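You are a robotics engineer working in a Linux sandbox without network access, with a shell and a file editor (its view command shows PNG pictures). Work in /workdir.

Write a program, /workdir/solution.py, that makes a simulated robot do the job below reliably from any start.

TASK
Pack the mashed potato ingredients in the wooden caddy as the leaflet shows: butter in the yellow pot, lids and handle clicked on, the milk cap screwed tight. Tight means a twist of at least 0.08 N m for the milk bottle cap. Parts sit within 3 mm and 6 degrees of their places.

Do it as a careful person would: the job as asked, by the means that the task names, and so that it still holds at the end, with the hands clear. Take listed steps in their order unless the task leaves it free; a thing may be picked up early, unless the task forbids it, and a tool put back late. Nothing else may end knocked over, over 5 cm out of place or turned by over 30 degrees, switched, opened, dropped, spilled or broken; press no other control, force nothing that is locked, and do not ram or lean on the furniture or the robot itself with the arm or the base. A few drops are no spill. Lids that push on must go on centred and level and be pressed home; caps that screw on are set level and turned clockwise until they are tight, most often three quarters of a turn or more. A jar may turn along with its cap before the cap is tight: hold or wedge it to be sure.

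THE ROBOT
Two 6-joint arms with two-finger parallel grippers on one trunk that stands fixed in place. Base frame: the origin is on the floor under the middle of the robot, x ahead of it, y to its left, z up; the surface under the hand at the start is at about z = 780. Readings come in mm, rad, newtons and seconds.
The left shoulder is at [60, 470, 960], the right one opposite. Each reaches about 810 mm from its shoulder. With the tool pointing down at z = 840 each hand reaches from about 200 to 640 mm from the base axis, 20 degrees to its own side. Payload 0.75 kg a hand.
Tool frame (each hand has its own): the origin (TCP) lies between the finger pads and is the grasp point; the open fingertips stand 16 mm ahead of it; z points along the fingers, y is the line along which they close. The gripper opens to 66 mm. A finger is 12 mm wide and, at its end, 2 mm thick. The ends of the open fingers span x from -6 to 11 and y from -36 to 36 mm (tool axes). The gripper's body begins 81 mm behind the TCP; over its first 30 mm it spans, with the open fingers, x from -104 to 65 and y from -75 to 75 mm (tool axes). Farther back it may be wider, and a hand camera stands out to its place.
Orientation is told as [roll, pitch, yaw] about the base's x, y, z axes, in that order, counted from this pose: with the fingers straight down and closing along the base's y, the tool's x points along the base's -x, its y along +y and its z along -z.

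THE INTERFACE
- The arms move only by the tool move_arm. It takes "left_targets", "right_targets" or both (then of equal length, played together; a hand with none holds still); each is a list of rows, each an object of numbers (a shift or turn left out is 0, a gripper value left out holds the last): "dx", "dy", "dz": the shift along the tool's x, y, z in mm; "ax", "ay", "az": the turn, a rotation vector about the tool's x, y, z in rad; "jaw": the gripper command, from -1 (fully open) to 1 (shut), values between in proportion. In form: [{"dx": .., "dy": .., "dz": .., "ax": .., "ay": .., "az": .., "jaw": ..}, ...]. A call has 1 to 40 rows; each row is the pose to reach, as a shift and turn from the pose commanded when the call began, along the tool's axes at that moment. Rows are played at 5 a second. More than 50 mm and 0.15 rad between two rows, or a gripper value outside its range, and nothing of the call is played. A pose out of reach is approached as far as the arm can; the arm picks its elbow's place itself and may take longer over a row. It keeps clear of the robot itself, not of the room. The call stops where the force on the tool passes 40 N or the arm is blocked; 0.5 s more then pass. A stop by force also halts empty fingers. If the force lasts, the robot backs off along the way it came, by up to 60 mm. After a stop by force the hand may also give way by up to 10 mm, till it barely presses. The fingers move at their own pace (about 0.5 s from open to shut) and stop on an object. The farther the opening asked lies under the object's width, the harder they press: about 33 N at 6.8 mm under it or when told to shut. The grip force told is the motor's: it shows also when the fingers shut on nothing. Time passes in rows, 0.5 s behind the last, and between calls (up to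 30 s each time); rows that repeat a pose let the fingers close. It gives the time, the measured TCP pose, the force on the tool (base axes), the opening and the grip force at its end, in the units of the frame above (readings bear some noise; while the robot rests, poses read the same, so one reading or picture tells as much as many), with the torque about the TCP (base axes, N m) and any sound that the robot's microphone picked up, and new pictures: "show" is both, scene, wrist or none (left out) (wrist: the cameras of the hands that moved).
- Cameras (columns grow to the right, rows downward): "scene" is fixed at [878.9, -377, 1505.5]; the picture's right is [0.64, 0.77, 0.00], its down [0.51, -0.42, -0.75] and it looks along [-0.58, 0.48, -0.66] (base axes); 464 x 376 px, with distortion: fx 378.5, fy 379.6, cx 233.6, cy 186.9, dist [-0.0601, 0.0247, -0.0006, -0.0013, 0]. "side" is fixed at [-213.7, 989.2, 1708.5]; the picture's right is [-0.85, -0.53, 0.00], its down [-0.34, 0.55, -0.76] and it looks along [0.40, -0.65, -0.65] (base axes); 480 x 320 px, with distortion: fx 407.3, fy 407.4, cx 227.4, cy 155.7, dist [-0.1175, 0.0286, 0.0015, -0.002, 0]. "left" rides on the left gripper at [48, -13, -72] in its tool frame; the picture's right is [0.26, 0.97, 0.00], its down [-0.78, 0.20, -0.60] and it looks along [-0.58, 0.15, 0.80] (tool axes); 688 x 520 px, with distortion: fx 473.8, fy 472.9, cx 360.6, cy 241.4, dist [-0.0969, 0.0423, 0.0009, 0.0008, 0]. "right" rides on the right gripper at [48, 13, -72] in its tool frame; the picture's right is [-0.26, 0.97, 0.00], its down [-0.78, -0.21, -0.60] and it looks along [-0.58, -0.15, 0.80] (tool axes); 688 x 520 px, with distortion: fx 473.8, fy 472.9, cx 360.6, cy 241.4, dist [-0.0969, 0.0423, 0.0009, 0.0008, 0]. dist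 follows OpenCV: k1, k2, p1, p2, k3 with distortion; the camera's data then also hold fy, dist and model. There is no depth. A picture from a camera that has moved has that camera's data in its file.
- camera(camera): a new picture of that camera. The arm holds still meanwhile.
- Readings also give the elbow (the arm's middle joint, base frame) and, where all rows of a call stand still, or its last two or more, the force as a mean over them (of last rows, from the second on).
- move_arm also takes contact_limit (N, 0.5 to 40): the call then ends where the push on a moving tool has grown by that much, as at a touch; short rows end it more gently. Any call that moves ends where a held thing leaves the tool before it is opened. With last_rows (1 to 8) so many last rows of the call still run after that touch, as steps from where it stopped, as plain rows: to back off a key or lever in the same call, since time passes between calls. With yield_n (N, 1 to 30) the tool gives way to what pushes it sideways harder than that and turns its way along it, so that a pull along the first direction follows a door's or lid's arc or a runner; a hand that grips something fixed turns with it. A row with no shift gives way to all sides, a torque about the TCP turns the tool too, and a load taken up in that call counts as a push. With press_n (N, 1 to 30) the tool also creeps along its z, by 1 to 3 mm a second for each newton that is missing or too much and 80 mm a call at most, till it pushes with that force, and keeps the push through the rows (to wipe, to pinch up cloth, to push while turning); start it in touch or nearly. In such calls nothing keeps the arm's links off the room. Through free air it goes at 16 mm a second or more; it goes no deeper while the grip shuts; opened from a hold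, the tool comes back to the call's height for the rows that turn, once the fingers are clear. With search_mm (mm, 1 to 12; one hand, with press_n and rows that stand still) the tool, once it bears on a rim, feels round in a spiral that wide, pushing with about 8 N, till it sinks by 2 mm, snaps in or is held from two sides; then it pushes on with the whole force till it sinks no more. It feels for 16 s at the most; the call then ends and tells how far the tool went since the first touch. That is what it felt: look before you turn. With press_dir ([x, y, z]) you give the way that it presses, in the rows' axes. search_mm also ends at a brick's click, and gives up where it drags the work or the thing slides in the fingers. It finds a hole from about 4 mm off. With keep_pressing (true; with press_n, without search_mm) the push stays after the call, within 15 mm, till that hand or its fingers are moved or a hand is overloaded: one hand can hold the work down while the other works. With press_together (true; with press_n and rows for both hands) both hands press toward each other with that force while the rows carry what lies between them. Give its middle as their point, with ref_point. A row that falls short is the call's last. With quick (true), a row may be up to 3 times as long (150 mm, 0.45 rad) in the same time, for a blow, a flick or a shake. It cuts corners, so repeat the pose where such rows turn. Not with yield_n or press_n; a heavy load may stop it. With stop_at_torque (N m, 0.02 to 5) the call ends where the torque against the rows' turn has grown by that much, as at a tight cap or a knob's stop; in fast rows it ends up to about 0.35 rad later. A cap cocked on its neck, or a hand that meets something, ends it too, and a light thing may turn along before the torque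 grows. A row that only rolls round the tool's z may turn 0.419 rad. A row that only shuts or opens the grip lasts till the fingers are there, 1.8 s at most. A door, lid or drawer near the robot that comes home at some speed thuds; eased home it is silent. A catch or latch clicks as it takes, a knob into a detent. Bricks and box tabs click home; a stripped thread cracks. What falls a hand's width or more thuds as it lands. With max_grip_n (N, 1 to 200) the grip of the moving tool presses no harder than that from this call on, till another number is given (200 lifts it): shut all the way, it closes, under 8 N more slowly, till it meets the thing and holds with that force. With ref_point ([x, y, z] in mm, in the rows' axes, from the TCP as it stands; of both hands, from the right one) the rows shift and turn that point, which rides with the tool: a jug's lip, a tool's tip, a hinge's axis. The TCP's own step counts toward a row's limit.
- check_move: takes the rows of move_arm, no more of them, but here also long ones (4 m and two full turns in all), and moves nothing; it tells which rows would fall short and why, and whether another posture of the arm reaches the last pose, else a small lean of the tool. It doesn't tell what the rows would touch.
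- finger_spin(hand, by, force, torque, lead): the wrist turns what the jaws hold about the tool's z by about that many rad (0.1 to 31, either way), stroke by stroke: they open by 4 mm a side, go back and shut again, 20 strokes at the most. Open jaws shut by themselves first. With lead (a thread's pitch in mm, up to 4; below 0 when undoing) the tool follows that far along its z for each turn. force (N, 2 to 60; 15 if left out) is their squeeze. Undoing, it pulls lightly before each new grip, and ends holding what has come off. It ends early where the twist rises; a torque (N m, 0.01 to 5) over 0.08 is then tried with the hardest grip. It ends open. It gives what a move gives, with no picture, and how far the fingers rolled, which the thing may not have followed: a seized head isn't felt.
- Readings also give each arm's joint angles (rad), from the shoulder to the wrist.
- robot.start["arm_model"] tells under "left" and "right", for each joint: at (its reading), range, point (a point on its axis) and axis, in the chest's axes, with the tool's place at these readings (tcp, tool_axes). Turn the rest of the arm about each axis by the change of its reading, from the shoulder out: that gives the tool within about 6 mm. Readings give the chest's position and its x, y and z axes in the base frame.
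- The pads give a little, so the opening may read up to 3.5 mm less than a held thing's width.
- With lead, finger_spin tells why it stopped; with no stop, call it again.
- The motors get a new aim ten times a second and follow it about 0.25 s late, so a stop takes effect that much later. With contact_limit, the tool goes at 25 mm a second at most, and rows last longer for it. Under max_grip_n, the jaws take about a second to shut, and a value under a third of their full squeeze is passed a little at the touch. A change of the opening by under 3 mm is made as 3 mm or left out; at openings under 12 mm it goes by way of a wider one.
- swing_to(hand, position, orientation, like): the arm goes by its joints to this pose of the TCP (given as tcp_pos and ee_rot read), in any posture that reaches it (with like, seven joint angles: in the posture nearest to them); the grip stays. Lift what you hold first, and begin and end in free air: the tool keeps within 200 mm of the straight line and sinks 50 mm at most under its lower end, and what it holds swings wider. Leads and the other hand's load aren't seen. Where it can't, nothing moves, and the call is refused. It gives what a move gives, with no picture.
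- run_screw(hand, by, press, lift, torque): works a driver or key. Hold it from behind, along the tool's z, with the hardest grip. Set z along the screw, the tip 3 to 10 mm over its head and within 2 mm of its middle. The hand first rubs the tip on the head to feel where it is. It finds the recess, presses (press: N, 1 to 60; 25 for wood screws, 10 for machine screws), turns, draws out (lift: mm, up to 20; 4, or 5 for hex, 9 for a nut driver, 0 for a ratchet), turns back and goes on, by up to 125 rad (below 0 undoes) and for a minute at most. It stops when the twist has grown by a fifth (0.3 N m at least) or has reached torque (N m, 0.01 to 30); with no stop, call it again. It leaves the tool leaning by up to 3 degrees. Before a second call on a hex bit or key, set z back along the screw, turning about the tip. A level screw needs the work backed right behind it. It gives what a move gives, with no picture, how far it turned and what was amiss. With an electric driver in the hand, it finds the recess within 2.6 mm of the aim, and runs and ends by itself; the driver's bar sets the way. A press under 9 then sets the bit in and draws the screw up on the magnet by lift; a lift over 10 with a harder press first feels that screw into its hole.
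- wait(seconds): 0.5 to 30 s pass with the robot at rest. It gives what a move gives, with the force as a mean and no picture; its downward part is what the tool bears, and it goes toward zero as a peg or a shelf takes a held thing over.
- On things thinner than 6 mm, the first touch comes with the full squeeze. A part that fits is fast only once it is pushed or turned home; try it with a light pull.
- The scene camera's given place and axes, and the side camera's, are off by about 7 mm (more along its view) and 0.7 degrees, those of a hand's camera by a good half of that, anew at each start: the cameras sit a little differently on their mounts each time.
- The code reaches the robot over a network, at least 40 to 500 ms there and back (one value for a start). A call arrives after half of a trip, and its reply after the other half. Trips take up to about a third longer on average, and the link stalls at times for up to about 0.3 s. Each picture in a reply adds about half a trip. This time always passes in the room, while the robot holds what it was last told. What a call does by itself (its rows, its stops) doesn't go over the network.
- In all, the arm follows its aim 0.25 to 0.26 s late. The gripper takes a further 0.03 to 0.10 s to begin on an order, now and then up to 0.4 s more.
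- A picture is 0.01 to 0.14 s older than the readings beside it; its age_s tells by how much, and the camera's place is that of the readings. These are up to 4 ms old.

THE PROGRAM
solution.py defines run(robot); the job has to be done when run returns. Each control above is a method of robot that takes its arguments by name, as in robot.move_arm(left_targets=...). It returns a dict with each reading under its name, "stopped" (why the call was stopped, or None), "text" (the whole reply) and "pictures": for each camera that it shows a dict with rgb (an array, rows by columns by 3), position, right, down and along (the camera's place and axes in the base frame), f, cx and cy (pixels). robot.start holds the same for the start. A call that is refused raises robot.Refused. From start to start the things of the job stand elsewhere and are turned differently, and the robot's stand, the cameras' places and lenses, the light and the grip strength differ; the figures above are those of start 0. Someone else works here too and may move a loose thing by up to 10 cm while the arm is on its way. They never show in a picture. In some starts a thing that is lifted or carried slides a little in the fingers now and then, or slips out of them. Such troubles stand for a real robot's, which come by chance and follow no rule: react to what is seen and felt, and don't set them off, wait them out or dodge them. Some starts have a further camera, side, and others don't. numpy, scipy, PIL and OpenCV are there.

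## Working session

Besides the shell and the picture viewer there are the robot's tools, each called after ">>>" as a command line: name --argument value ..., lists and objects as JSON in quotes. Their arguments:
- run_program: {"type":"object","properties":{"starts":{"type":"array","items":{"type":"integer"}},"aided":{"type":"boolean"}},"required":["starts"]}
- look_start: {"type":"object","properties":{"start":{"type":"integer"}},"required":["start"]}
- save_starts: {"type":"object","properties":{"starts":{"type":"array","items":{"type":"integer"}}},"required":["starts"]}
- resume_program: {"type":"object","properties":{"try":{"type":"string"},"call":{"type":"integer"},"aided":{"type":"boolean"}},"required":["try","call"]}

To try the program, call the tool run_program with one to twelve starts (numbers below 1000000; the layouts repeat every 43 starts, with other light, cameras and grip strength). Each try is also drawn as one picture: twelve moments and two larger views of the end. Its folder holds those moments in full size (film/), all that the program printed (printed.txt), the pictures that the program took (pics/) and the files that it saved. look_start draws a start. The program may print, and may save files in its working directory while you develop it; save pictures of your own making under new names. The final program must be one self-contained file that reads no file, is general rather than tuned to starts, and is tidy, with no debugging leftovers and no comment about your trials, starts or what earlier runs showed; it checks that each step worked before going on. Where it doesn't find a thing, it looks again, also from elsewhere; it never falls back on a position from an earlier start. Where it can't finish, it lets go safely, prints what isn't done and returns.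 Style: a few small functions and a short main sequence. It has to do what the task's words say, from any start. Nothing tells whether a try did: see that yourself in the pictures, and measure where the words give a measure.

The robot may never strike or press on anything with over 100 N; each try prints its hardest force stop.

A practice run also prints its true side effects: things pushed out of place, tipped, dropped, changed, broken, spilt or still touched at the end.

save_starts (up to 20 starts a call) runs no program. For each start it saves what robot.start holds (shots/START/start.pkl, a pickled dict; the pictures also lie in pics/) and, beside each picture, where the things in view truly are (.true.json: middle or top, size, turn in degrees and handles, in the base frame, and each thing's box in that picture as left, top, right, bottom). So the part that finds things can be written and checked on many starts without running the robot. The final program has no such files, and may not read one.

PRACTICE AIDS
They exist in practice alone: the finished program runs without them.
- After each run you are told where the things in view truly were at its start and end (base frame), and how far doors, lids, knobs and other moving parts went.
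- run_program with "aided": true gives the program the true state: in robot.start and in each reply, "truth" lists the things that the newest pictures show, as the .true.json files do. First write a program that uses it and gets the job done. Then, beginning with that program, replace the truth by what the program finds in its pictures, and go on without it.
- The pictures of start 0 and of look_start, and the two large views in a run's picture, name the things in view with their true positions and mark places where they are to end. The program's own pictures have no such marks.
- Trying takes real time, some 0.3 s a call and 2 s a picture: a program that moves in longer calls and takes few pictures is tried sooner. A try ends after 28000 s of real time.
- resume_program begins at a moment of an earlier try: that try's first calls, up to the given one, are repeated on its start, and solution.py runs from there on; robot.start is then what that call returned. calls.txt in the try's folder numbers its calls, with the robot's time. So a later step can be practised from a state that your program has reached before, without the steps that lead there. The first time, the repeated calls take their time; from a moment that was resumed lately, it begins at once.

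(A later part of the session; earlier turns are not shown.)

```bash
cd /workdir && cat src/c_view.py src/d_arm.py
```

```text
# ---------------------------------------------------------------- pictures

WOOD = np.array([0.16, -0.33, 5.1])
COLOURS = {  # log(red / green), log(blue / green) and log(green), less those of the board: middle and spread
    "green": ((-0.72, -0.36, -0.3), (0.22, 0.16, 0.8)), "blue": ((-0.66, 0.74, -0.5), (0.2, 0.2, 0.8)),
    "purple": ((0.2, 0.86, -0.8), (0.13, 0.2, 0.8)), "yellow": ((0.05, -1.15, 0), (0.12, 0.42, 0.8)),
    "red": ((0.88, 0.02, -1), (0.22, 0.16, 0.8)), "white": ((-0.12, 0.25, 0.15), (0.08, 0.14, 0.5)),
    "dark": ((-0.1, 0.25, -1.1), (0.1, 0.14, 0.4)), "butter": ((-0.1, -0.13, 0.3), (0.055, 0.13, 0.3)),
    "steel": ((-0.14, 0.3, -0.4), (0.09, 0.14, 0.8)), "wood": ((0, -0.04, -0.1), (0.12, 0.17, 0.8)),
    "shaded butter": ((-0.05, -0.18, -0.5), (0.1, 0.14, 1)),
}


class View:
    """One picture of a hand's camera, with the camera's pose and the fingers that stand in front of it."""

    def __init__(self, picture, mount, gap):
        self.rgb = picture["rgb"]
        self.size = np.array(self.rgb.shape[1::-1])
        self.focal = np.array([picture["f"], picture.get("fy", picture["f"])])
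        self.centre = np.array([picture["cx"], picture["cy"]])
        self.lens = np.array(picture.get("dist", np.zeros(5)))
        self.pose, self.mount, self.gap = np.eye(4), mount, gap
        self.fingers = finger_shape(gap)
        self.covers, self.wood, self.mask, self.maps = [], WOOD, 1, {}
        logs = np.log(cv2.GaussianBlur(self.rgb.astype(np.float32), (0, 0), 0.7) + 30)
        grey = logs.mean(2, keepdims=True)
        self.layers = np.dstack([0.6 * grey, 2 * (logs - grey)])
        logs = np.log(cv2.pyrDown(self.rgb.astype(np.float32)) + 8)
        self.tints = np.dstack([logs[..., ::2] - logs[..., 1:2], logs[..., 1]])

    def pixels(self, points):
        """Where points in the camera's frame fall in the picture."""
        x = points[..., :2] / np.maximum(points[..., 2:], 1e-3)
        r2 = np.minimum((x * x).sum(-1, keepdims=True), 4)
        k1, k2, p1, p2 = self.lens[:4]
        skew = 2 * (x[..., :1] * p2 + x[..., 1:] * p1)
        return (x * (1 + k1 * r2 + k2 * r2 * r2 + skew) + r2 * [p2, p1]) * self.focal + self.centre

    def frames(self, points):
        uv = self.pixels(points)
        return (points[..., 2] > 15) & ((uv > 4) & (uv < self.size - 5)).all(-1)

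    def sees(self, points, bodies):
        """Which points lie in the picture, hidden neither by the fingers nor by the (shape, pose) pairs."""
        seen = self.frames(apply(inverse(self.pose), points))
        for shape, T, grown in [(self.fingers, self.pose @ inverse(self.mount), 0.7)] + [(*b, -0.4) for b in bodies]:
            back = inverse(T)
            seen[seen] = ~shape.hides(apply(back, self.pose[:3, 3]), apply(back, points[seen]), grown)
        return seen

    def shown(self, shape, T, bodies):
        """The edge samples of a shape that are to be seen."""
        edges = shape.edges(apply(inverse(T), self.pose[:3, 3]))
        return edges[self.sees(apply(T, edges[:, :3]), [(shape, T), *bodies])]

    def cells(self, points):
        """Rows and columns, in the maps of half size, of points in the camera's frame."""
        uv = np.clip(self.pixels(points) / 2 + 0.5, 0, self.size / 2 - 1).astype(int)
        return uv[..., 1], uv[..., 0]

    def sample(self, layer, points):
        return layer[self.cells(points)] * self.frames(points)

    def clear(self, bodies=()):
        """A map of half size: 0 where the fingers or the (shape, pose) pairs are, else 1."""
        mask = np.ones(self.tints.shape[:2], np.uint8)
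        for shape, T in [(self.fingers, self.pose @ inverse(self.mount)), *bodies]:
            for solid in shape.solids:
                points = apply(inverse(self.pose) @ T, solid.dots(15) if shape is self.fingers else solid.corners)
                points = points[points[:, 2] > np.maximum(np.hypot(*points[:, :2].T) / 2, 5)]
                if len(points) > 2:
                    cv2.fillConvexPoly(mask, cv2.convexHull((self.pixels(points) / 2).astype(np.int32)), 0)
        return cv2.erode(mask, np.ones((3, 3), np.uint8))

    @cached_property
    def edge_maps(self):
        """Maps of half size that tell, for eight directions, whether an edge that runs that way is near."""
        dx, dy = (cv2.Sobel(self.layers, -1, k, 1 - k, scale=0.25) for k in (1, 0))
        whole, maps = np.linalg.norm(np.dstack([dx, dy]), axis=2), []
        for angle in np.arange(8) * np.pi / 8:
            slope = np.linalg.norm(dy * np.float32(np.cos(angle)) - dx * np.float32(np.sin(angle)), axis=2)
            strong = np.clip(slope / 0.06 - 0.25, 0, 1) * (slope > 0.9 * whole)
            maps.append(cv2.pyrDown(cv2.dilate(cv2.blur(strong, (2, 2)), np.ones((5, 5), np.uint8))))
        return np.array(maps)

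    def evidence(self, colour, points, tangents):
        """How much the picture has of a colour, or of an "edge" along the tangents, at points; and which it shows."""
        cells = self.cells(points)
        seen = self.frames(points) * self.mask[cells]
        if colour == "edge":
            along = tangents[..., :2] * points[..., 2:] - points[..., :2] * tangents[..., 2:]
            ways = np.round(np.arctan2(along[..., 1], along[..., 0]) * 8 / np.pi).astype(int) % 8
            return self.edge_maps[(ways, *cells)], seen
        return self.likeness(colour)[cells], seen

    def likeness(self, colour):
        """A map of half size that tells, from 0 to 1, where the picture has that colour."""
        if colour not in self.maps:
            middle, width = COLOURS[colour]
            self.maps[colour] = np.exp(-0.5 * (((self.tints - self.wood - middle) / width) ** 2).sum(2))
        return self.maps[colour]

    def balance(self, bodies):
        """Takes the board's colour as the measure for all others, if enough of it shows."""
        spots = corners(range(-105, 170, 15), [y for y in range(-410, 411, 15) if abs(y) > 140], [0])
        spots = spots[self.sees(spots, bodies)]
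        tints = self.tints[self.cells(apply(inverse(self.pose), spots))]
        tints = tints[(np.abs(tints - WOOD) < (0.2, 0.22, 0.7)).all(1)]
        if len(tints) > 40:
            self.wood = np.median(tints, axis=0)

    def outline(self, T, edges):
        """Pixels and normals of edge samples whose frame is T, seen from the camera."""
        points = apply(T, edges[:, :3])
        uv = self.pixels(points)
        along = unit(self.pixels(points + 0.1 * edges[:, 3:] @ T[:3, :3].T) - uv)
        return uv, along[:, ::-1] * [1, -1]

    def steps(self, uv, normals, reach):
        """The five strongest steps of colour along each normal: their offsets and strengths."""
        offsets = np.arange(-reach - 2, reach + 3)
        profile = 0
        for aside in range(-2, 3):
            at = (uv[:, None] + offsets[:, None] * normals[:, None] + aside * normals[:, None, ::-1] * [1, -1])
            profile += cv2.remap(self.layers, at.astype(np.float32), None, cv2.INTER_LINEAR,
                                 borderMode=cv2.BORDER_REPLICATE) / 5
        slope = np.linalg.norm(profile[:, 2:] - profile[:, :-2], axis=2)
        a, b, c = slope[:, :-2], slope[:, 1:-1], slope[:, 2:]
        peaks = np.where((b >= a) & (b > c), b, 0)
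        exact = offsets[2:-2] + np.clip(0.5 * (a - c) / np.minimum(a - 2 * b + c, -1e-6), -0.5, 0.5)
        best = np.argsort(-peaks, axis=1)[:, :5]
        return np.take_along_axis(exact, best, 1), np.take_along_axis(peaks, best, 1)


class Match:
    """The edges of a shape that one view shows, with the steps of colour near them."""

    def __init__(self, view, shape, T, bodies, width, hidden=True):
        edges = view.shown(shape, T, bodies) if hidden else np.vstack(shape.lines)
        edges = edges[view.frames(apply(inverse(view.pose) @ T, edges[:, :3]))]
        self.view, self.points = view, edges[:, :3]
        if len(edges):
            self.uv, self.normals = view.outline(inverse(view.pose) @ T, edges)
            self.offsets, self.strengths = view.steps(self.uv, self.normals, int(2 + 1.8 * width))

    def misses(self, T):
        """The Jacobian for a twist in the shape's frame, and the ways (pixels) to the steps with their weights."""
        own = inverse(self.view.pose) @ T
        points = apply(own, self.points)
        uv = self.view.pixels(points)
        gradient = np.stack([((self.view.pixels(points + 0.01 * axis) - uv) * self.normals).sum(1) * 100
                             for axis in own[:3, :3].T], axis=1)
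        misses = self.offsets - ((uv - self.uv) * self.normals).sum(1, keepdims=True)
        return np.c_[gradient, np.cross(self.points, gradient)], misses, np.minimum(self.strengths / 0.1, 1) ** 2


def descend(J, misses, weights, twists, middle, prior, width):
    """One step of a robust fit from each twist: the new twists, the old ones' merits and what the edges tell."""
    misses = misses - (twists @ J.T)[..., None]
    merits = weights * np.exp(-0.5 * (misses / width) ** 2)
    misses, merits = np.take_along_axis(misses, merits.argmax(2)[..., None], 2)[..., 0], merits.max(2)
    weighted = J.T * (merits / (width ** 2 + 2 * misses ** 2))[:, None]
    pull = weighted @ misses[..., None] + prior @ (middle - twists)[..., None]
    return twists + np.linalg.solve(weighted @ J + prior, pull)[..., 0], merits.mean(1), weighted @ J


class Fit:
    """The pose near a guess at which a shape's edges best lie on those of the views; widths are in pixels."""

    def __init__(self, shape, guess, doubt, views, bodies=(), widths=(4, 2, 1), start=None, hidden=True, tries=0):
        self.pose, prior = guess if start is None else start, np.linalg.inv(doubt)
        self.count, self.quality, self.knowledge = 0, 0.0, np.zeros((6, 6))
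        for k, width in enumerate(widths):
            matches = [Match(view, shape, self.pose, list(bodies) + view.covers, width, hidden) for view in views]
            matches = [match for match in matches if len(match.points)]
            if not matches:
                break
            rows = list(map(np.concatenate, zip(*(match.misses(self.pose) for match in matches))))
            twists, narrowing = np.zeros((1, 6)), [width] * 4
            if tries and k == 0:
                twists = np.random.default_rng(0).multivariate_normal(twists[0], doubt, tries)
                narrowing = np.geomspace(max(width / 3, 2), widths[-1], 8)
            for near in narrowing:
                twists, merits, told = descend(*rows, twists, to_twist(inverse(self.pose) @ guess), prior, near)
            best = np.argmax(merits - 0.003 * ((twists @ prior) * twists).sum(1))
            self.pose = self.pose @ from_twist(twists[best])
            self.count, self.quality, self.knowledge = len(rows[0]), merits[best], told[best]


class Search(Fit):
    """A fit from many starts, up to nearly twice that many mm off the guess."""

    def __init__(self, shape, guess, doubt, views, bodies, reach=6):
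        scale = views[0].focal[0] / np.linalg.norm((guess - views[0].pose)[:3, 3])
        widths = np.maximum(scale * np.array([reach, 1.5, 0.9, 0.55]), 1)
        super().__init__(shape, guess, doubt, views, bodies, widths, tries=3 * reach ** 2)
        self.found = self.quality > 0.5 and self.count > 15


# ---------------------------------------------------------------- the arms

CADDY_GUESS = np.array([420.0, 0, 792])
STIFFNESS, SAG = np.array([350, 190, 450, 50, 120, 20]), 5.5e-5
ERROR_SIZES = np.array([40, 40, 8, 0.012, 0.012, 0.08, 0.04, 0.04, 0.06, 0.06, 0.07, 1, 1, 1.5, 0.004, 0.004])
VIEW_NOISE = spread(0.4, 0.4, 0.5, 0.0015, 0.0015, 0.001)


class Trouble(Exception):
    """A step did not work out."""


def jaw(gap):
    return {} if gap is None else {"jaw": float(np.clip(1 - 2 * gap / OPEN, -1, 1))}


def slack(q):
    """How far (rad) each motor's aim has to lead before friction lets its joint follow."""
    return np.array([2, 14 + 9 * np.sin(q[1]), 6, 2.5, 3, 4]) / 1000


class Arm:
    """An arm in terms of its read joint angles, and the errors that lead from these to its true pose."""

    def __init__(self, robot, hand):
        self.robot, self.hand, self.side = robot, hand, 1 if hand == "left" else -1
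        model = robot.start["arm_model"][hand]
        points = np.array(model["point"] + [model["tcp"]])[[1, 3, 5, 7]]
        self.shoulder = points[0] + robot.start["chest position"]
        self.lengths = np.linalg.norm(np.diff(points, axis=0), axis=1)
        self.base, self.errors, self.error_doubt = pose(self.shoulder - CADDY_GUESS), np.zeros(16), spread(*ERROR_SIZES)
        self.sightings, self.lag, self.held, self.grasp = [], np.zeros(6), None, np.eye(4)
        self.joints, self.other, self.heard = None, None, ""
        self.home = self.solve(pose([200, 0, 150], DOWN))
        self.read(robot.start)
        picture = robot.start["pictures"][hand]
        axes = Rotation.from_matrix(np.array([picture[key] for key in ("right", "down", "along")]).T).as_matrix()
        self.mount = inverse(self.tool) @ pose(picture["position"] - CADDY_GUESS, axes)
        self.view = View(picture, self.mount, self.gap)

    def read(self, reply):
        axes = Rotation.from_euler("xyz", reply[self.hand + "_ee_rot"]).as_matrix() @ DOWN
        joints = self.solve(pose(reply[self.hand + "_tcp_pos"] - self.shoulder, axes))
        if self.joints is not None:
            self.lag = self.lag - (joints - self.joints)
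        self.joints, self.gap = joints, reply[self.hand + "_finger_gap"]
        self.reply = reply  # dev
        self.heard += reply.get("heard") or ""

    def call(self, rows, **options):
        try:
            reply = self.robot.move_arm(**{self.hand + "_targets": rows}, **options)
        except self.robot.Refused as refusal:
            raise Trouble(refusal) from None
        self.read(reply)
        self.other.read(reply)
        return reply

    # kinematics

    def chain(self, q):
        """The tool's pose from the shoulder, for joint angles counted from the arm standing straight up."""
        swivel = turn(q[0] * Z)
        upper, fore = swivel @ turn(q[1] * Y), swivel @ turn((q[1] + q[2]) * Y)
        tool = fore @ turn(q[3] * Z) @ turn(q[4] * Y) @ turn(q[5] * Z)
        return pose(self.lengths @ [upper[:, 2], fore[:, 2], tool[:, 2]], tool)

    def solve(self, T):
        a, b, c = self.lengths
        wrist = T[:3, 3] - c * T[:3, 2]
        elbow = np.arccos(np.clip((wrist @ wrist - a * a - b * b) / (2 * a * b), -1, 1))
        swivel = np.arctan2(wrist[1], wrist[0])
        lean = np.arctan2(np.hypot(*wrist[:2]), wrist[2]) - np.arctan2(b * np.sin(elbow), a + b * np.cos(elbow))
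        R = (turn(swivel * Z) @ turn((lean + elbow) * Y)).T @ T[:3, :3]
        return np.array([swivel, lean, elbow, np.arctan2(R[1, 2], R[0, 2]), np.arccos(np.clip(R[2, 2], -1, 1)),
                         np.arctan2(R[2, 1], -R[2, 0])])

    def true(self, q, errors=None):
        e = self.errors if errors is None else errors
        return self.base @ pose(e[:3], turn([e[3], e[4], 0])) @ self.chain(q + e[5:11]) @ from_twist([*e[11:], 0])

    def angles(self, T):
        """The readings at which the tool truly is at T."""
        e = self.errors
        root = self.base @ pose(e[:3], turn([e[3], e[4], 0]))
        return self.solve(inverse(root) @ T @ inverse(from_twist([*e[11:], 0]))) - e[5:11]

    @property
    def tool(self):
        return self.true(self.joints)

    def forearm(self, q):
        wrist = self.true(q) @ pose(-self.lengths[2] * Z)
        return wrist @ pose(axes=(turn(q[3] * Z) @ turn(q[4] * Y) @ turn(q[5] * Z)).T)

    @property
    def bodies(self):
        return [(PALM + finger_shape(round(self.gap)), self.tool), (FOREARM, self.forearm(self.joints))]

    def dots(self, q):
        """Points on the forearm, the hand and what it holds."""
        own = [PALM_DOTS, finger_dots(round(self.gap))] + ([apply(self.grasp, self.held.dots)] if self.held else [])
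        return np.vstack([apply(self.true(q), np.vstack(own)), apply(self.forearm(q), FOREARM_DOTS)])

    def room(self, q):
        """How far (rad) a posture lies inside the joints' ranges and away from the stretched arm and wrist."""
        elbow = min(q[2], q[2] + self.errors[7])
        return min(elbow - 0.3, 2.8 - q[2], 1.38 - q[1], 2.2 - abs(q[0]), 1.5 - abs(q[3]), q[4] - 0.3,
                   2.15 - q[4], 2.95 - abs(q[5]))

    def leeway(self, q, gap):
        """How far (mm) the hand is from the robot's stand and the arm's column, which the robot keeps it away from."""
        x, y, z = apply(self.chain(q), np.vstack([PALM_DOTS, finger_dots(gap)])).T
        return min(np.maximum(x - 121, z + 133).min(), np.maximum(np.hypot(x, y) - 96, z + 55).min())

    # calibration

    def learn(self, camera, knowledge):
        """Takes in where the camera truly is and fits the arm's errors to all such sightings."""
        weight = knowledge @ np.linalg.inv(np.eye(6) + in_outer_frame(camera, VIEW_NOISE) @ knowledge)
        self.sightings.append((self.joints, inverse(camera @ inverse(self.mount)), weight))
        for _ in range(3 if len(self.sightings) < 5 else 1):
            normal = np.diag(ERROR_SIZES ** -2.0)
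            pull = -normal @ self.errors
            for q, back, weight in self.sightings:
                J = slopes(lambda e: self.true(q, e), self.errors, ERROR_SIZES / 1000)
                miss = to_twist(self.true(q) @ back)
                weighted = J.T @ weight / (1 + (len(self.sightings) > 4) * (miss @ weight @ miss) / 30)
                normal, pull = normal + weighted @ J, pull - weighted @ miss
            self.errors, self.error_doubt = self.errors + np.linalg.solve(normal, pull), np.linalg.inv(normal)

    def camera_doubt(self):
        J = slopes(lambda e: self.true(self.joints, e), self.errors, ERROR_SIZES / 1000)
        return J @ self.error_doubt @ J.T + in_outer_frame(self.tool @ self.mount, VIEW_NOISE)

    def snap(self):
        view = View(self.call([{}], show="wrist")["pictures"][self.hand], self.mount, self.gap)
        view.pose, view.wood, self.view = self.tool @ self.mount, self.view.wood, view
        return view

    # motion

    def aims(self, path, force=np.zeros(3)):
        """The motors' aims for a path: each joint leads by its friction's slack and by its give under a rising force."""
        last, way, aims = self.joints, np.zeros(6), []
        for k, q in enumerate(path):
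            pads = np.array([apply(self.true(q + change), PAD) for change in np.eye(7, 6) / 1000])
            q = q + (pads[:6] - pads[6]) @ force * min(k / 4, 1) / STIFFNESS
            way, last = np.clip(way + (q - last) / (slack(q) if force.any() else 0.001), -1, 1), q
            aims.append(q + way * slack(q))
        return aims

    def command(self, q):
        """The pose to ask for, given that the shoulder sags the more the farther the arm reaches."""
        return self.chain(q - np.eye(6)[1] * SAG * np.hypot(*self.chain(q)[:2, 3]))

    def drive(self, aims, gap=None):
        """Leads the motors' aim through these postures, in steps that the robot accepts."""
        last, twists = self.command(self.joints + self.lag), []
        back = inverse(last)
        for T in map(self.command, aims):
            n = int(strides(last, T, 48, 0.14)) + 1
            twists += [to_twist(back @ between(last, T, (k + 1) / n)).tolist() for k in range(n)]
            last = T
        reply = self.call([dict(zip(("dx", "dy", "dz", "ax", "ay", "az"), twist), **jaw(gap)) for twist in twists])
        self.lag = aims[-1] - self.joints
        if reply["stopped"]:
            self.lag = np.zeros(6)
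            raise Trouble(f"the {self.hand} hand was stopped: {reply['stopped']}")
        return reply

    def play(self, path, gap=None):
        """Plays postures as rows; the joints end in the middle of their slack, and a small miss is learnt as an offset."""
        aims, play, small = self.aims(path), slack(path[-1]), 0.002 + 0.04 * np.abs(path[-1] - self.joints).max()
        self.drive(aims + [aims[-1], aims[-1], path[-1]], gap)
        led = np.abs(aims[-1] - path[-1]) > 0.9 * play
        self.lag = np.clip(self.lag - led * np.clip(self.lag, -small, small), -play, play)

    def follow(self, path, gap=None):
        for k in range(0, len(path), 24):
            self.play(path[k:k + 24], gap)

    def bear(self, path, force):
        """Follows a path while pushing with a force, and lets up; gives the twist about the tool's z at the path's end."""
        reply = self.drive(self.aims([path[0]] * 4 + path, np.array(force)))
        self.drive([path[-1]] * 2)
        return -self.chain(self.joints)[:3, 2] @ reply[self.hand + "_torque"]

    def press(self, forces):
        """Presses straight down with one force after another, till the last part gripped is heard to snap home."""
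        for force in takewhile(lambda force: "snap" not in self.heard, forces):
            self.bear([self.joints] * 3, -force * Z)
            print('    press', force, self.heard)  # dev

    def arc(self, start, goal):
        """A smooth way through joint space."""
        poses = [self.chain(start + share * (goal - start)) for share in np.linspace(0, 1, 9)]
        worst = max(strides(A, B, 36, 0.11) for A, B in zip(poses, poses[1:]))
        t = np.linspace(0, 1, int(8 * 1.3 * worst) + 3)[1:]
        eased = t - 0.3 * np.sin(2 * np.pi * t) / (2 * np.pi)
        return [start + share * (goal - start) for share in eased]

    def straight(self, T, step):
        """A straight way for the tool, in rows of so many mm."""
        n = int(strides(self.tool, T, step, step / 300)) + 1
        return [self.angles(between(self.tool, T, (k + 1) / n)) for k in range(n)]

    def reach(self, T, step=6, gap=None):
        self.follow(self.straight(T, step), gap)

    def trim(self, T, tolerance, lever=30, tries=5):
        """Corrects the tool's pose till it is that near to T sideways, a lever's length from the tool too."""
        for _ in range(tries):
            miss = to_twist(inverse(pose(T[:3, 3])) @ self.tool @ inverse(pose(axes=T[:3, :3])))
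            if np.hypot(*miss[:2]) + lever * abs(miss[5]) < tolerance and abs(miss[2]) < 2:
                return
            self.play([self.angles(shifted(T, np.clip(miss[2], -1.5, 1.5) * Z))])

    def set_jaws(self, gap, **options):
        self.call([jaw(gap)] * 3, **options)
```

```bash
cd /workdir && cat src/e_find.py src/f_move.py src/g_survey.py
```

```text
# ---------------------------------------------------------------- finding the caddy

def climb(scores, start, doubt, rounds=7, tries=150, seed=0):
    """The pose near start that scores best, by sampling ever more narrowly from a Gaussian."""
    random, root = np.random.default_rng(seed), np.linalg.cholesky(doubt)
    middle, width = np.zeros(6), np.full(6, 1.3)
    for _ in range(rounds):
        draws = middle + width * random.normal(size=(tries, 6))
        costs = 0.002 * (draws ** 2).sum(1) - scores(start @ np.array([from_twist(root @ z) for z in draws]))
        elite = draws[np.argsort(costs)[:tries // 8]]
        middle, width = elite.mean(0), 0.7 * elite.std(0) + 0.3 * width
    return start @ from_twist(root @ middle)


def caddy_scores(view, poses):
    """How well each pose of the caddy puts red-brown inside its outline and pale wood around it."""
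    clear = view.clear()
    red = (np.clip(view.tints[..., 0], 0.2, 0.6) - 0.4) * 5 * clear
    pale = np.clip(-6 * view.tints[..., 1], 0, 1) * np.maximum(-red, 0) - np.maximum(red, 0)
    inner = np.vstack(frame((-76, 76), (-113, 113), WALL_TOP, 10) + frame((-45, 45), (-80, 80), WALL_TOP, 16))[:, :3]
    outer = np.vstack(frame((-86, 86), (-123, 123), 0, 10) + frame((-84, 84), (-121, 121), WALL_TOP, 10))[:, :3]
    body, scores = block((-81, 81), (-118, 118), (-1, WALL_TOP + 1)), []
    for T in inverse(view.pose) @ poses:
        around = outer[~body.hides(inverse(T)[:3, 3], outer)]
        scores.append(view.sample(red, apply(T, inner)).mean() + view.sample(pale, apply(T, around)).mean())
    return np.array(scores) / 2


def fit_mount(arm, views):
    """Finds how the camera sits on the hand from the fingers in its pictures."""
    for view in views:
        view.pose = arm.mount
    shape, doubt = finger_shape(views[0].gap), in_outer_frame(arm.mount, spread(3, 3, 5, 0.004, 0.004, 0.004))
    starts = [pose(arm.mount[:3, :3] @ by) for by in corners((-5, 0, 5), (-5, 0, 5), (-9, 0, 9))]
    fits = [Fit(shape, np.eye(4), doubt, views, (), (30, 4, 2, 1, 1), T, hidden=False, tries=300) for T in starts]
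    best = max(fits, key=lambda fit: fit.quality)
    arm.mount = inverse(best.pose) @ arm.mount
    for view in views:
        view.mount, view.pose = arm.mount, arm.tool @ arm.mount
    print('mount', arm.hand, '%.2f' % best.quality, fmt(arm.mount[:3, 3]))  # dev
    return best.quality > 0.6


def locate(arm, view, bodies, tries=1):
    """Corrects the view's pose by the edges of the caddy and board, and lets the arm learn from it."""
    doubt = arm.camera_doubt()
    fits = [Fit(SCENE, np.eye(4), doubt, [view], bodies, (3, 2, 1))]
    if np.trace(in_outer_frame(inverse(pose(view.pose[:3, 3] + 300 * view.pose[:3, 2])), doubt)[:3, :3]) > 12:
        for seed in range(tries):
            start = climb(partial(caddy_scores, view), np.eye(4), doubt, seed=seed)
            fits.append(Fit(SCENE, np.eye(4), doubt, [view], bodies, (10, 8, 6, 4, 3, 2, 1, 1), start))
    fit = max(fits, key=lambda fit: fit.quality)
    view.quality = fit.quality, fit.count, [round(f.quality, 2) for f in fits]  # dev
    if fit.quality < 0.56 or fit.count < 40:
        return False
    view.pose = inverse(fit.pose) @ view.pose
    arm.learn(view.pose, fit.knowledge)
    return True


def search_caddy(view, reach=1.0, lids=()):
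    """The caddy's rough pose in the frame of the view's pose, sought over that share of the table, also by its lids."""
    def scores(poses):
        own, total = inverse(view.pose) @ poses, caddy_scores(view, poses)
        for lid, point in product(lids, circle(20, 12, 3)[:, :3]):
            place = apply(lid.seat.place @ lid.place, point)
            total = total + view.sample(view.likeness(lid.colour), own[:, :3, :3] @ place + own[:, :3, 3]) / 12
        return total

    spots = product(np.arange(-208 * reach, 209 * reach, 16), np.arange(-256 * reach, 257 * reach, 16), (-0.2, 0, 0.2))
    poses = np.array([pose([x, y, 0], turn(yaw * Z)) for x, y, yaw in spots])
    return climb(scores, poses[scores(poses).argmax()], spread(8, 8, 3, 1e-4, 1e-4, 0.1), 4, 80)


def camera_pose(arm, target, distance, heading, dip):
    """The tool's pose at which the camera looks at target from that far, along a heading and so far below level."""
    along = turn(heading * Z) @ turn(dip * Y) @ X
    right = turn(heading * Z) @ Y
    camera = pose(target - distance * along, np.array([right, np.cross(along, right), along]).T)
    return camera @ pose(axes=turn(-0.13 * X)) @ inverse(arm.mount)


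# ---------------------------------------------------------------- finding the parts

def marks(part):
    """Samples of a round part that faces the camera with its x: rows of point, normal and tangent, by colour."""
    found = {"edge": []}
    for r0, z0, r1, z1, colour in part.paint:
        angles = np.arange(0, 6, np.pi / 3) if z0 == z1 else np.linspace(-0.9, 0.9, 4)
        for (r, z), angle in product(((r0, z0), (r1, z1)), angles):
            out = turn(angle * Z) @ X
            found.setdefault(colour, []).append([r * out + z * Z, unit((z1 - z0) * out + (r0 - r1) * Z), 0 * Z])
    for (r, z), angle in product(part.rims, np.arange(0, 6, np.pi / 6)):
        out, end = turn(angle * Z) @ X, float(z > part.height - 1) - float(z < 3)
        found["edge"].append([r * out + z * Z, out + end * Z, np.cross(Z, out)])
    radius, top = part.profile[1]
    for z, side in product(np.arange(6, top, 10), (1, -1)):
        found["edge"].append([[0, side * radius, z], X, Z])
    return {colour: np.array(rows, float) for colour, rows in found.items()}


def part_scores(part, views, poses):
    """How well the colours and edges in the views bear out each pose of a round part, from 0 to 1."""
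    samples = marks(part)
    sums = {colour: np.zeros((2, len(poses))) for colour in samples}
    for view in views:
        own = (inverse(view.pose) @ poses).astype(np.float32)
        chosen = view.frames(own[:, :3, 3] + own[:, :3, 2] * part.height / 2)
        feet, axes = own[chosen, :3, 3], own[chosen, :3, 2]
        across = unit(np.cross(feet, axes))
        R = np.stack([np.cross(across, axes), across, axes], axis=1)
        for colour, rows in samples.items():
            points, normals, tangents = (rows[:, k].astype(np.float32) @ R for k in range(3))
            points += feet[:, None]
            facing = (unit(points) * normals).sum(-1) < (0.25 * (colour == "edge") - 0.1)
            values, seen = view.evidence(colour, points, tangents)
            sums[colour][:, chosen] += (values * seen * facing).sum(1), (seen * facing).sum(1)
    means = [total / (count + 0.3 * len(samples[colour])) for colour, (total, count) in sums.items()]
    return np.sqrt(means[0] * np.prod(means[1:], axis=0) ** (1 / len(means[1:])))


def edge_scores(part, views, poses):
    """The same for a long part, by its edges alone."""
    edges, total, count = part.shape.edges(500 * Y)[::3].astype(np.float32), 0, 0
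    for view in views:
        own = (inverse(view.pose) @ poses).astype(np.float32)
        R = own[:, :3, :3].transpose(0, 2, 1)
        values, seen = view.evidence("edge", edges[:, :3] @ R + own[:, None, :3, 3], edges[:, 3:] @ R)
        total, count = total + (values * seen).sum(1), count + seen.sum(1)
    return total / (count + 0.3 * len(edges))


def ground(points, margin=0):
    """The height of what lies under the points, with the board taken as wider by a margin."""
    x, y = points[..., 0], points[..., 1]
    on_board = (x > BOARD_X[0] - margin) & (x < BOARD_X[1] + margin) & (np.abs(y) < BOARD_Y[1] + margin)
    return np.where((np.abs(x) < 72) & (np.abs(y) < 109), FLOOR, np.where(on_board, 0, TABLE))


def rests(part, ys, lying):
    """Poses in which a round part can rest between two values of y: upright, astride the board's edge, or lying."""
    radius, found = part.profile[0][0], []

    def add(axes, feet):
        poses = np.tile(pose(axes=axes), (len(feet), 1, 1))
        poses[:, :3, 3] = feet
        found.append(poses[(feet[:, 1] > min(ys)) & (feet[:, 1] < max(ys))])

    step = 7 if lying else 4
    spots = np.dstack(np.meshgrid(np.arange(-170, 200, step), np.arange(min(ys), max(ys), step), 0)).reshape(-1, 3)
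    spots = spots + np.outer(ground(spots), Z)
    if lying:
        for heading in np.arange(0, 6.2, np.pi / 9):
            axes = turn(heading * Z) @ turn(np.pi / 2 * Y)
            add(axes, spots + radius * Z - axes[:, 2] * part.height / 2)
        return np.vstack(found)
    add(np.eye(3), spots)
    if part.closes and part.seat.packed:
        add(np.eye(3), part.home[:3, 3] + corners(range(-15, 16, 3), range(-15, 16, 3), (0, 4)))
    for edge, over in product(frame(BOARD_X, BOARD_Y, 0, 4), np.arange(-0.1 * radius, radius, 3)):
        along = edge[0, 3:]
        axes = turn(np.arcsin(min(-TABLE / (radius + over), 0.7)) * along)
        add(axes, edge[:, :3] + over * axes @ np.cross(along, Z))
    return np.vstack(found)


def falls(part):
    """Poses in which a long part can have come down, with its foot about where it was last known to be."""
    last, found = levelled(part.missed[-1], ground(part.missed[-1][:3, 3])), []
    feet = last @ [pose(by) for by in corners(range(-16, 17, 8), range(-24, 25, 3), (0, 12))]
    for yaw, roll in product(np.linspace(-0.2, 0.2, 11), np.linspace(-2, 2, 21)):
        axes = turn(yaw * Z) @ turn(roll * X)
        found.append(feet @ pose(-(part.dots @ axes[2]).min() * Z, axes))
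    return np.vstack(found)


def refit(part, guess, views, bodies, sideways):
    """The best fit of a part's edges near a guess."""
    widths = (6, 4, 2, 1) if sideways > 2 else (3, 2, 1)
    spins = np.arange(0, 1.5, 0.26) if isinstance(part, Cube) else [0]
    fits = [Fit(part.shape, guess @ pose(axes=turn(spin * Z)), part.rest_doubt(guess, sideways), views, bodies, widths)
            for spin in spins]
    return max(fits, key=lambda fit: fit.quality)


def best_rest(part, views, bodies, ys, lying):
    """The score and pose of the best place for a part in the views."""
    poses, scoring = (rests(part, ys, lying), part_scores) if isinstance(part, Round) else (falls(part), edge_scores)
    score = partial(scoring, part, views)
    scores = np.concatenate([score(poses[k:k + 8000]) for k in range(0, len(poses), 8000)])
    middles, found = poses[:, :3, 3] + poses[:, :3, 2] * part.height / 2, []
    for _ in range(20):
        k = scores.argmax()
        if clearance(apply(poses[k], part.dots[part.dots[:, 2] > 1]), bodies) > -4:
            fit = refit(part, climb(score, poses[k], part.rest_doubt(poses[k], 2), 3, 64), views, bodies, 2)
            misses = sum(np.linalg.norm((place - fit.pose)[:3, 3]) < 12 for place in part.missed)
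            found.append((np.sqrt(score(fit.pose[None])[0] * fit.quality) - 0.06 * misses, fit.pose))
            isinstance(part, Round) or print('      cand', '%.2f %.2f %.2f' % (scores[k], score(fit.pose[None])[0], fit.quality), fmt(apply(fit.pose, part.height / 2 * Z)), fmt(fit.pose[:3, 2]))  # dev
        scores[(np.linalg.norm(middles - middles[k], axis=1) < 15) & (poses[:, :3, 2] @ poses[k, :3, 2] > 0.97)] = 0
        if len(found) == 6:
            break
    return max(found, key=first, default=(0, None))


# ---------------------------------------------------------------- moving about

class Bench:
    """The two arms and the parts, as far as they are known."""

    def __init__(self, robot):
        self.robot, (self.caddy, *self.parts) = robot, kit()
        self.arms = [Arm(robot, "left"), Arm(robot, "right")]
        self.arms[0].other, self.arms[1].other = self.arms[::-1]

    def things(self, *ignored):
        """The parts that lie about, as (shape, pose) pairs."""
        held = [arm.held for arm in self.arms]
        return [part.body for part in [self.caddy, *self.parts] if part.pose is not None and part not in (*ignored, *held)]

    def obstacles(self, *ignored):
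        return [(BOARD, np.eye(4)), (ROOM, np.eye(4))] + self.things(*ignored)


def cheapest(options, surcharge):
    """Of sorted (cost, option) pairs, the one that costs least with its surcharge."""
    best = np.inf, None
    for cost, option in options:
        if cost >= best[0]:
            break
        best = min(best, (cost + surcharge(option), option), key=first)
    return best


def choices(options, surcharge, apart):
    """The cheapest of (cost, posture) pairs one after another, each that far (rad) from those before it."""
    options = sorted(options, key=first)
    while (q := cheapest(options, surcharge)[1]) is not None:
        yield q
        options = [option for option in options if np.abs(option[1] - q).max() > apart]


def raised(arm, q, height):
    """A posture above q with the tool at that height, drawn in towards the shoulder as far as reach demands."""
    T = arm.true(q)
    inward = unit((arm.base[:3, 3] - T[:3, 3]) * [1, 1, 0])
    for pull in (0, 15, 35, 60, 100, 150):
        above = arm.angles(shifted(T, max(height - T[2, 3], 0) * Z + pull * inward))
        if arm.room(above) >= min(arm.room(q) - 0.01, 0.05):
            return above
    return q


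def tilt_of(arm, q):
    """How far (rad) the held part is from upright in that posture."""
    return angle_between((arm.true(q) @ arm.grasp)[:3, 2], Z) if arm.held else 0


def upright(arm, q, most):
    """The posture near q, with the wrist where it is, in which the held part leans by no more than that."""
    if tilt_of(arm, q) <= most:
        return q
    wrist, axis = arm.forearm(q)[:3, 3], unit(np.cross((arm.true(q) @ arm.grasp)[:3, 2], Z))
    return arm.angles(pose(wrist, turn(axis * (tilt_of(arm, q) - most))) @ pose(-wrist) @ arm.true(q))


def route(bench, arm, goal):
    """Postures that lead up, across and down to the goal at the least height that keeps well clear, or None."""
    bodies, ends = bench.obstacles() + arm.other.bodies, (arm.joints, goal)
    gaps = lambda dots: np.array([clearance(dots, [body], 25) for body in bodies])
    least = np.minimum(np.minimum(*(gaps(arm.dots(q)) for q in ends)) - 2, 8)
    level = partial(upright, arm, most=max(tilt_of(arm, q) for q in ends) + 0.04)

    def leg(a, b, margin):
        way = list(map(level, arm.arc(a, b))) if np.abs(a - b).max() > 1e-3 else []
        halfway = [(p + q) / 2 for p, q in zip([a] + way, way)] if np.min(margin) < 15 else []
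        order = way[len(way) // 2:] + way[:len(way) // 2] + halfway
        return way if all((gaps(arm.dots(q)) > margin).all() for q in order) else None

    def exits(end):
        for change in np.random.default_rng(0).normal(0, 0.2, (120, 6)):
            q = raised(arm, level(end + change), 120)
            if arm.room(q) > 0 and gaps(arm.dots(q)).min() > 20 and leg(end, q, least) is not None:
                yield q

    lifts = [[raised(arm, q, height) for q in ends] for height in (-100, 80, 105, 130, 160, 200, 260, 330)]
    odd_ways = ((least, detour, pair) for pair in zip(*map(exits, ends)) for detour in (0, 1))
    for margin, detour, (out, back) in chain(product((20, 10, least), (0, 1), lifts), odd_ways):
        stops = [out, *[arm.home] * detour, back]
        legs = [(a, b, margin) for a, b in zip(stops, stops[1:])] + [(arm.joints, out, least), (back, goal, least)]
        ways = list(takewhile(lambda way: way is not None, (leg(*leg_ends) for leg_ends in legs)))
        if len(ways) == len(legs):
            return (ways[-2] + sum(ways[:-2], []) + ways[-1])[:-1] + [goal]
    return None


def travel(bench, arm, goal):
    way = route(bench, arm, goal) if np.abs(goal - arm.joints).max() > 0.01 else []
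    if way is None:
        raise Trouble(f"the {arm.hand} hand finds no free way")
    arm.follow(way)


def park(bench, arm):
    if np.abs(arm.home - arm.joints).max() > 0.1 and not arm.held:
        travel(bench, arm, arm.home)


def aim(bench, arm, target, distance, heading, dip=1.1, sights=np.zeros((0, 3)), covers=()):
    """Brings the camera near a wanted view of the target, where it sees the sights; headings count to the other side."""
    bodies, view = bench.obstacles() + arm.other.bodies, copy(arm.view)

    def surcharge(q):
        if arm.room(q) < 0.02 or clearance(arm.dots(q), bodies) < 15:
            return np.inf
        view.pose = arm.true(q) @ arm.mount
        hidden = (~view.sees(sights, [*covers, *arm.other.bodies])).sum() / max(len(sights), 1)
        return 5 * hidden + (45 - clearance(arm.dots(q), arm.other.bodies, 45)) / 20

    changes = product(np.arange(-1.6, 1.7, 0.2), np.arange(-0.5, 0.31, 0.1), (0.9, 1, 1.15, 1.3, 1.5))
    options = [(abs(swing) + 1.5 * abs(nod) + 3 * abs(scale - 1),
                arm.angles(camera_pose(arm, np.array(target), distance * scale, swing - arm.side * heading, dip + nod)))
               for swing, nod, scale in changes]
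    for q in islice(choices(options, surcharge, 0.3), 4):
        with suppress(Trouble):
            return travel(bench, arm, q)
    raise Trouble(f"the {arm.hand} hand cannot look at {np.round(target)}")


def caddy_guesses(bench, view):
    """Ever wider sets of poses at which to look for the caddy."""
    here = levelled(bench.caddy.pose, 0)
    yield [here]
    yield [shifted(here, by) for by in corners((-10, 0, 10), (-10, 0, 10), [0])]
    if np.linalg.norm((view.pose - here)[:3, 3]) > 250:
        lids = [part for part in bench.parts if part.packed and part.kind == "lid"]
        yield [levelled(search_caddy(view, reach, lids), 0) for reach in (0.15, 0.3, 0.5)]


def track(bench, view, covers=()):
    """Follows the caddy, which slides when it is touched, and with it all that is packed; tells whether it is seen."""
    dividers = [part for part in bench.parts if part.packed and part.kind == "divider"]
    shape = sum((part.shape.moved(part.place) for part in dividers), CADDY)
    doubt, bodies = spread(3, 3, 1.5, 0.005, 0.005, 0.02), [*bench.things(bench.caddy, *dividers), *covers]
    for guesses in caddy_guesses(bench, view):
        fit = max((Search(shape, T, doubt, [view], bodies) for T in guesses), key=lambda fit: fit.quality)
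        note(view, 'track', bench.caddy, fit)  # dev
        if fit.quality > 0.55 and fit.count > 40:
            move_caddy(bench, fit.pose)
            return True
    return False


def move_caddy(bench, T):
    change, bench.caddy.pose = T @ inverse(bench.caddy.pose), T
    for part in bench.parts:
        if part.packed:
            part.pose = change @ part.pose


def look(arm):
    """A new picture, with what the hands hide in it."""
    view = arm.snap()
    view.covers = arm.other.bodies
    return view


def find_caddy(bench, arm):
    """Finds the camera's mount and the caddy, from one view after another until one fits."""
    views = [arm.view]
    for distance, heading in ((470, 0.9), (400, 0.6), (430, 1.1), (380, 0.2), (450, 0.7), (350, 0.9)):
        aim(bench, arm, (0, 0, 0), distance, heading)
        views.append(arm.snap())
        arm.base = inverse(search_caddy(views[-1])) @ arm.base
        if len(views) > 2 and fit_mount(arm, views) and locate(arm, views[-1], [], 3):
            return
    raise Trouble(f"the {arm.hand} camera does not find the caddy")


# ---------------------------------------------------------------- surveying the table

CLOSE_UPS = [((40, -40), 200, 0.9), ((20, 0), 200, 0.0), ((0, -20), 200, 1.7)]
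SURVEY = [((0, 0), 340, 0.0), ((0, 20), 330, 1.5), ((0, 190), 370, 0.7), ((10, 320), 390, 1.5), ((-10, 440), 370, 1.3),
          ((-40, 420), 380, 0.0), ((-30, 230), 380, 0.0), ((60, 380), 370, 0.6)]
EASIEST_FIRST = ["lid", "pot", "cube", "bottle", "cap", "shaker", "top"]


def survey(bench, arm, stops):
    """Pictures of the arm's own side of the table; they calibrate the arm as long as nothing is packed."""
    park(bench, arm.other)
    arm.set_jaws(OPEN)
    views = []
    for (x, y), distance, heading in stops:
        with suppress(Trouble):
            aim(bench, arm, (x, arm.side * y, 0), distance, heading, 1.15 if distance > 250 else 0.95)
        views.append(look(arm))
        if not any(part.packed for part in bench.parts):
            locate(arm, views[-1], bench.things(bench.caddy))
        views[-1].balance([bench.caddy.body])
    return views


def seek(bench, part, views, ys, enough):
    """Takes the likeliest place for a part between two values of y as its pose, if it scores enough."""
    ignored = [part, part.seat] if part.closes and part.seat.packed else [part]
    for view in views:
        view.mask = view.clear(bench.things(bench.caddy, *ignored))
    bodies = bench.things(*ignored) + [(BOARD, np.eye(4))]
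    score, T = best_rest(part, views, bodies, ys, False)
    if score < 0.6 and part.height > 40:
        score, T = max((score, T), best_rest(part, views, bodies, ys, True), key=first)
    print('    seek', part.name, '%.2f' % score, T is not None and fmt([*T[:3, 3], np.degrees(np.arccos(T[2, 2]))]))  # dev
    part.pose = T if score > enough else None
    return score > enough


def find_parts(bench, arm):
    """Surveys one side of the table for the parts that belong there."""
    views = survey(bench, arm, SURVEY)
    lost = [part for part in bench.parts if part.pose is None and part.side == arm.side]
    for part in sorted(lost, key=lambda part: (EASIEST_FIRST.index(part.kind), part.name)):
        seek(bench, part, views, (-20 * arm.side, 540 * arm.side), 0.4)


def find_again(bench, part):
    """Looks for a part about the place where it was last known to be, then on both sides of the table."""
    for x, y in (place[:2, 3] for place in part.missed[-1:]):
        arm = bench.arms[int(y < 0)]
        views = survey(bench, arm, [((x, abs(y)), 340, heading) for heading in (0, 0.75, 1.5)])
        if seek(bench, part, views, (y - 140, y + 140), 0.52):
            return
    for arm in bench.arms[::part.side]:
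        if seek(bench, part, survey(bench, arm, SURVEY), (-120 * arm.side, 600 * arm.side), 0.42):
            return
    del part.missed[:-1]
    raise Trouble(f"the {part.name} is not to be seen")
```

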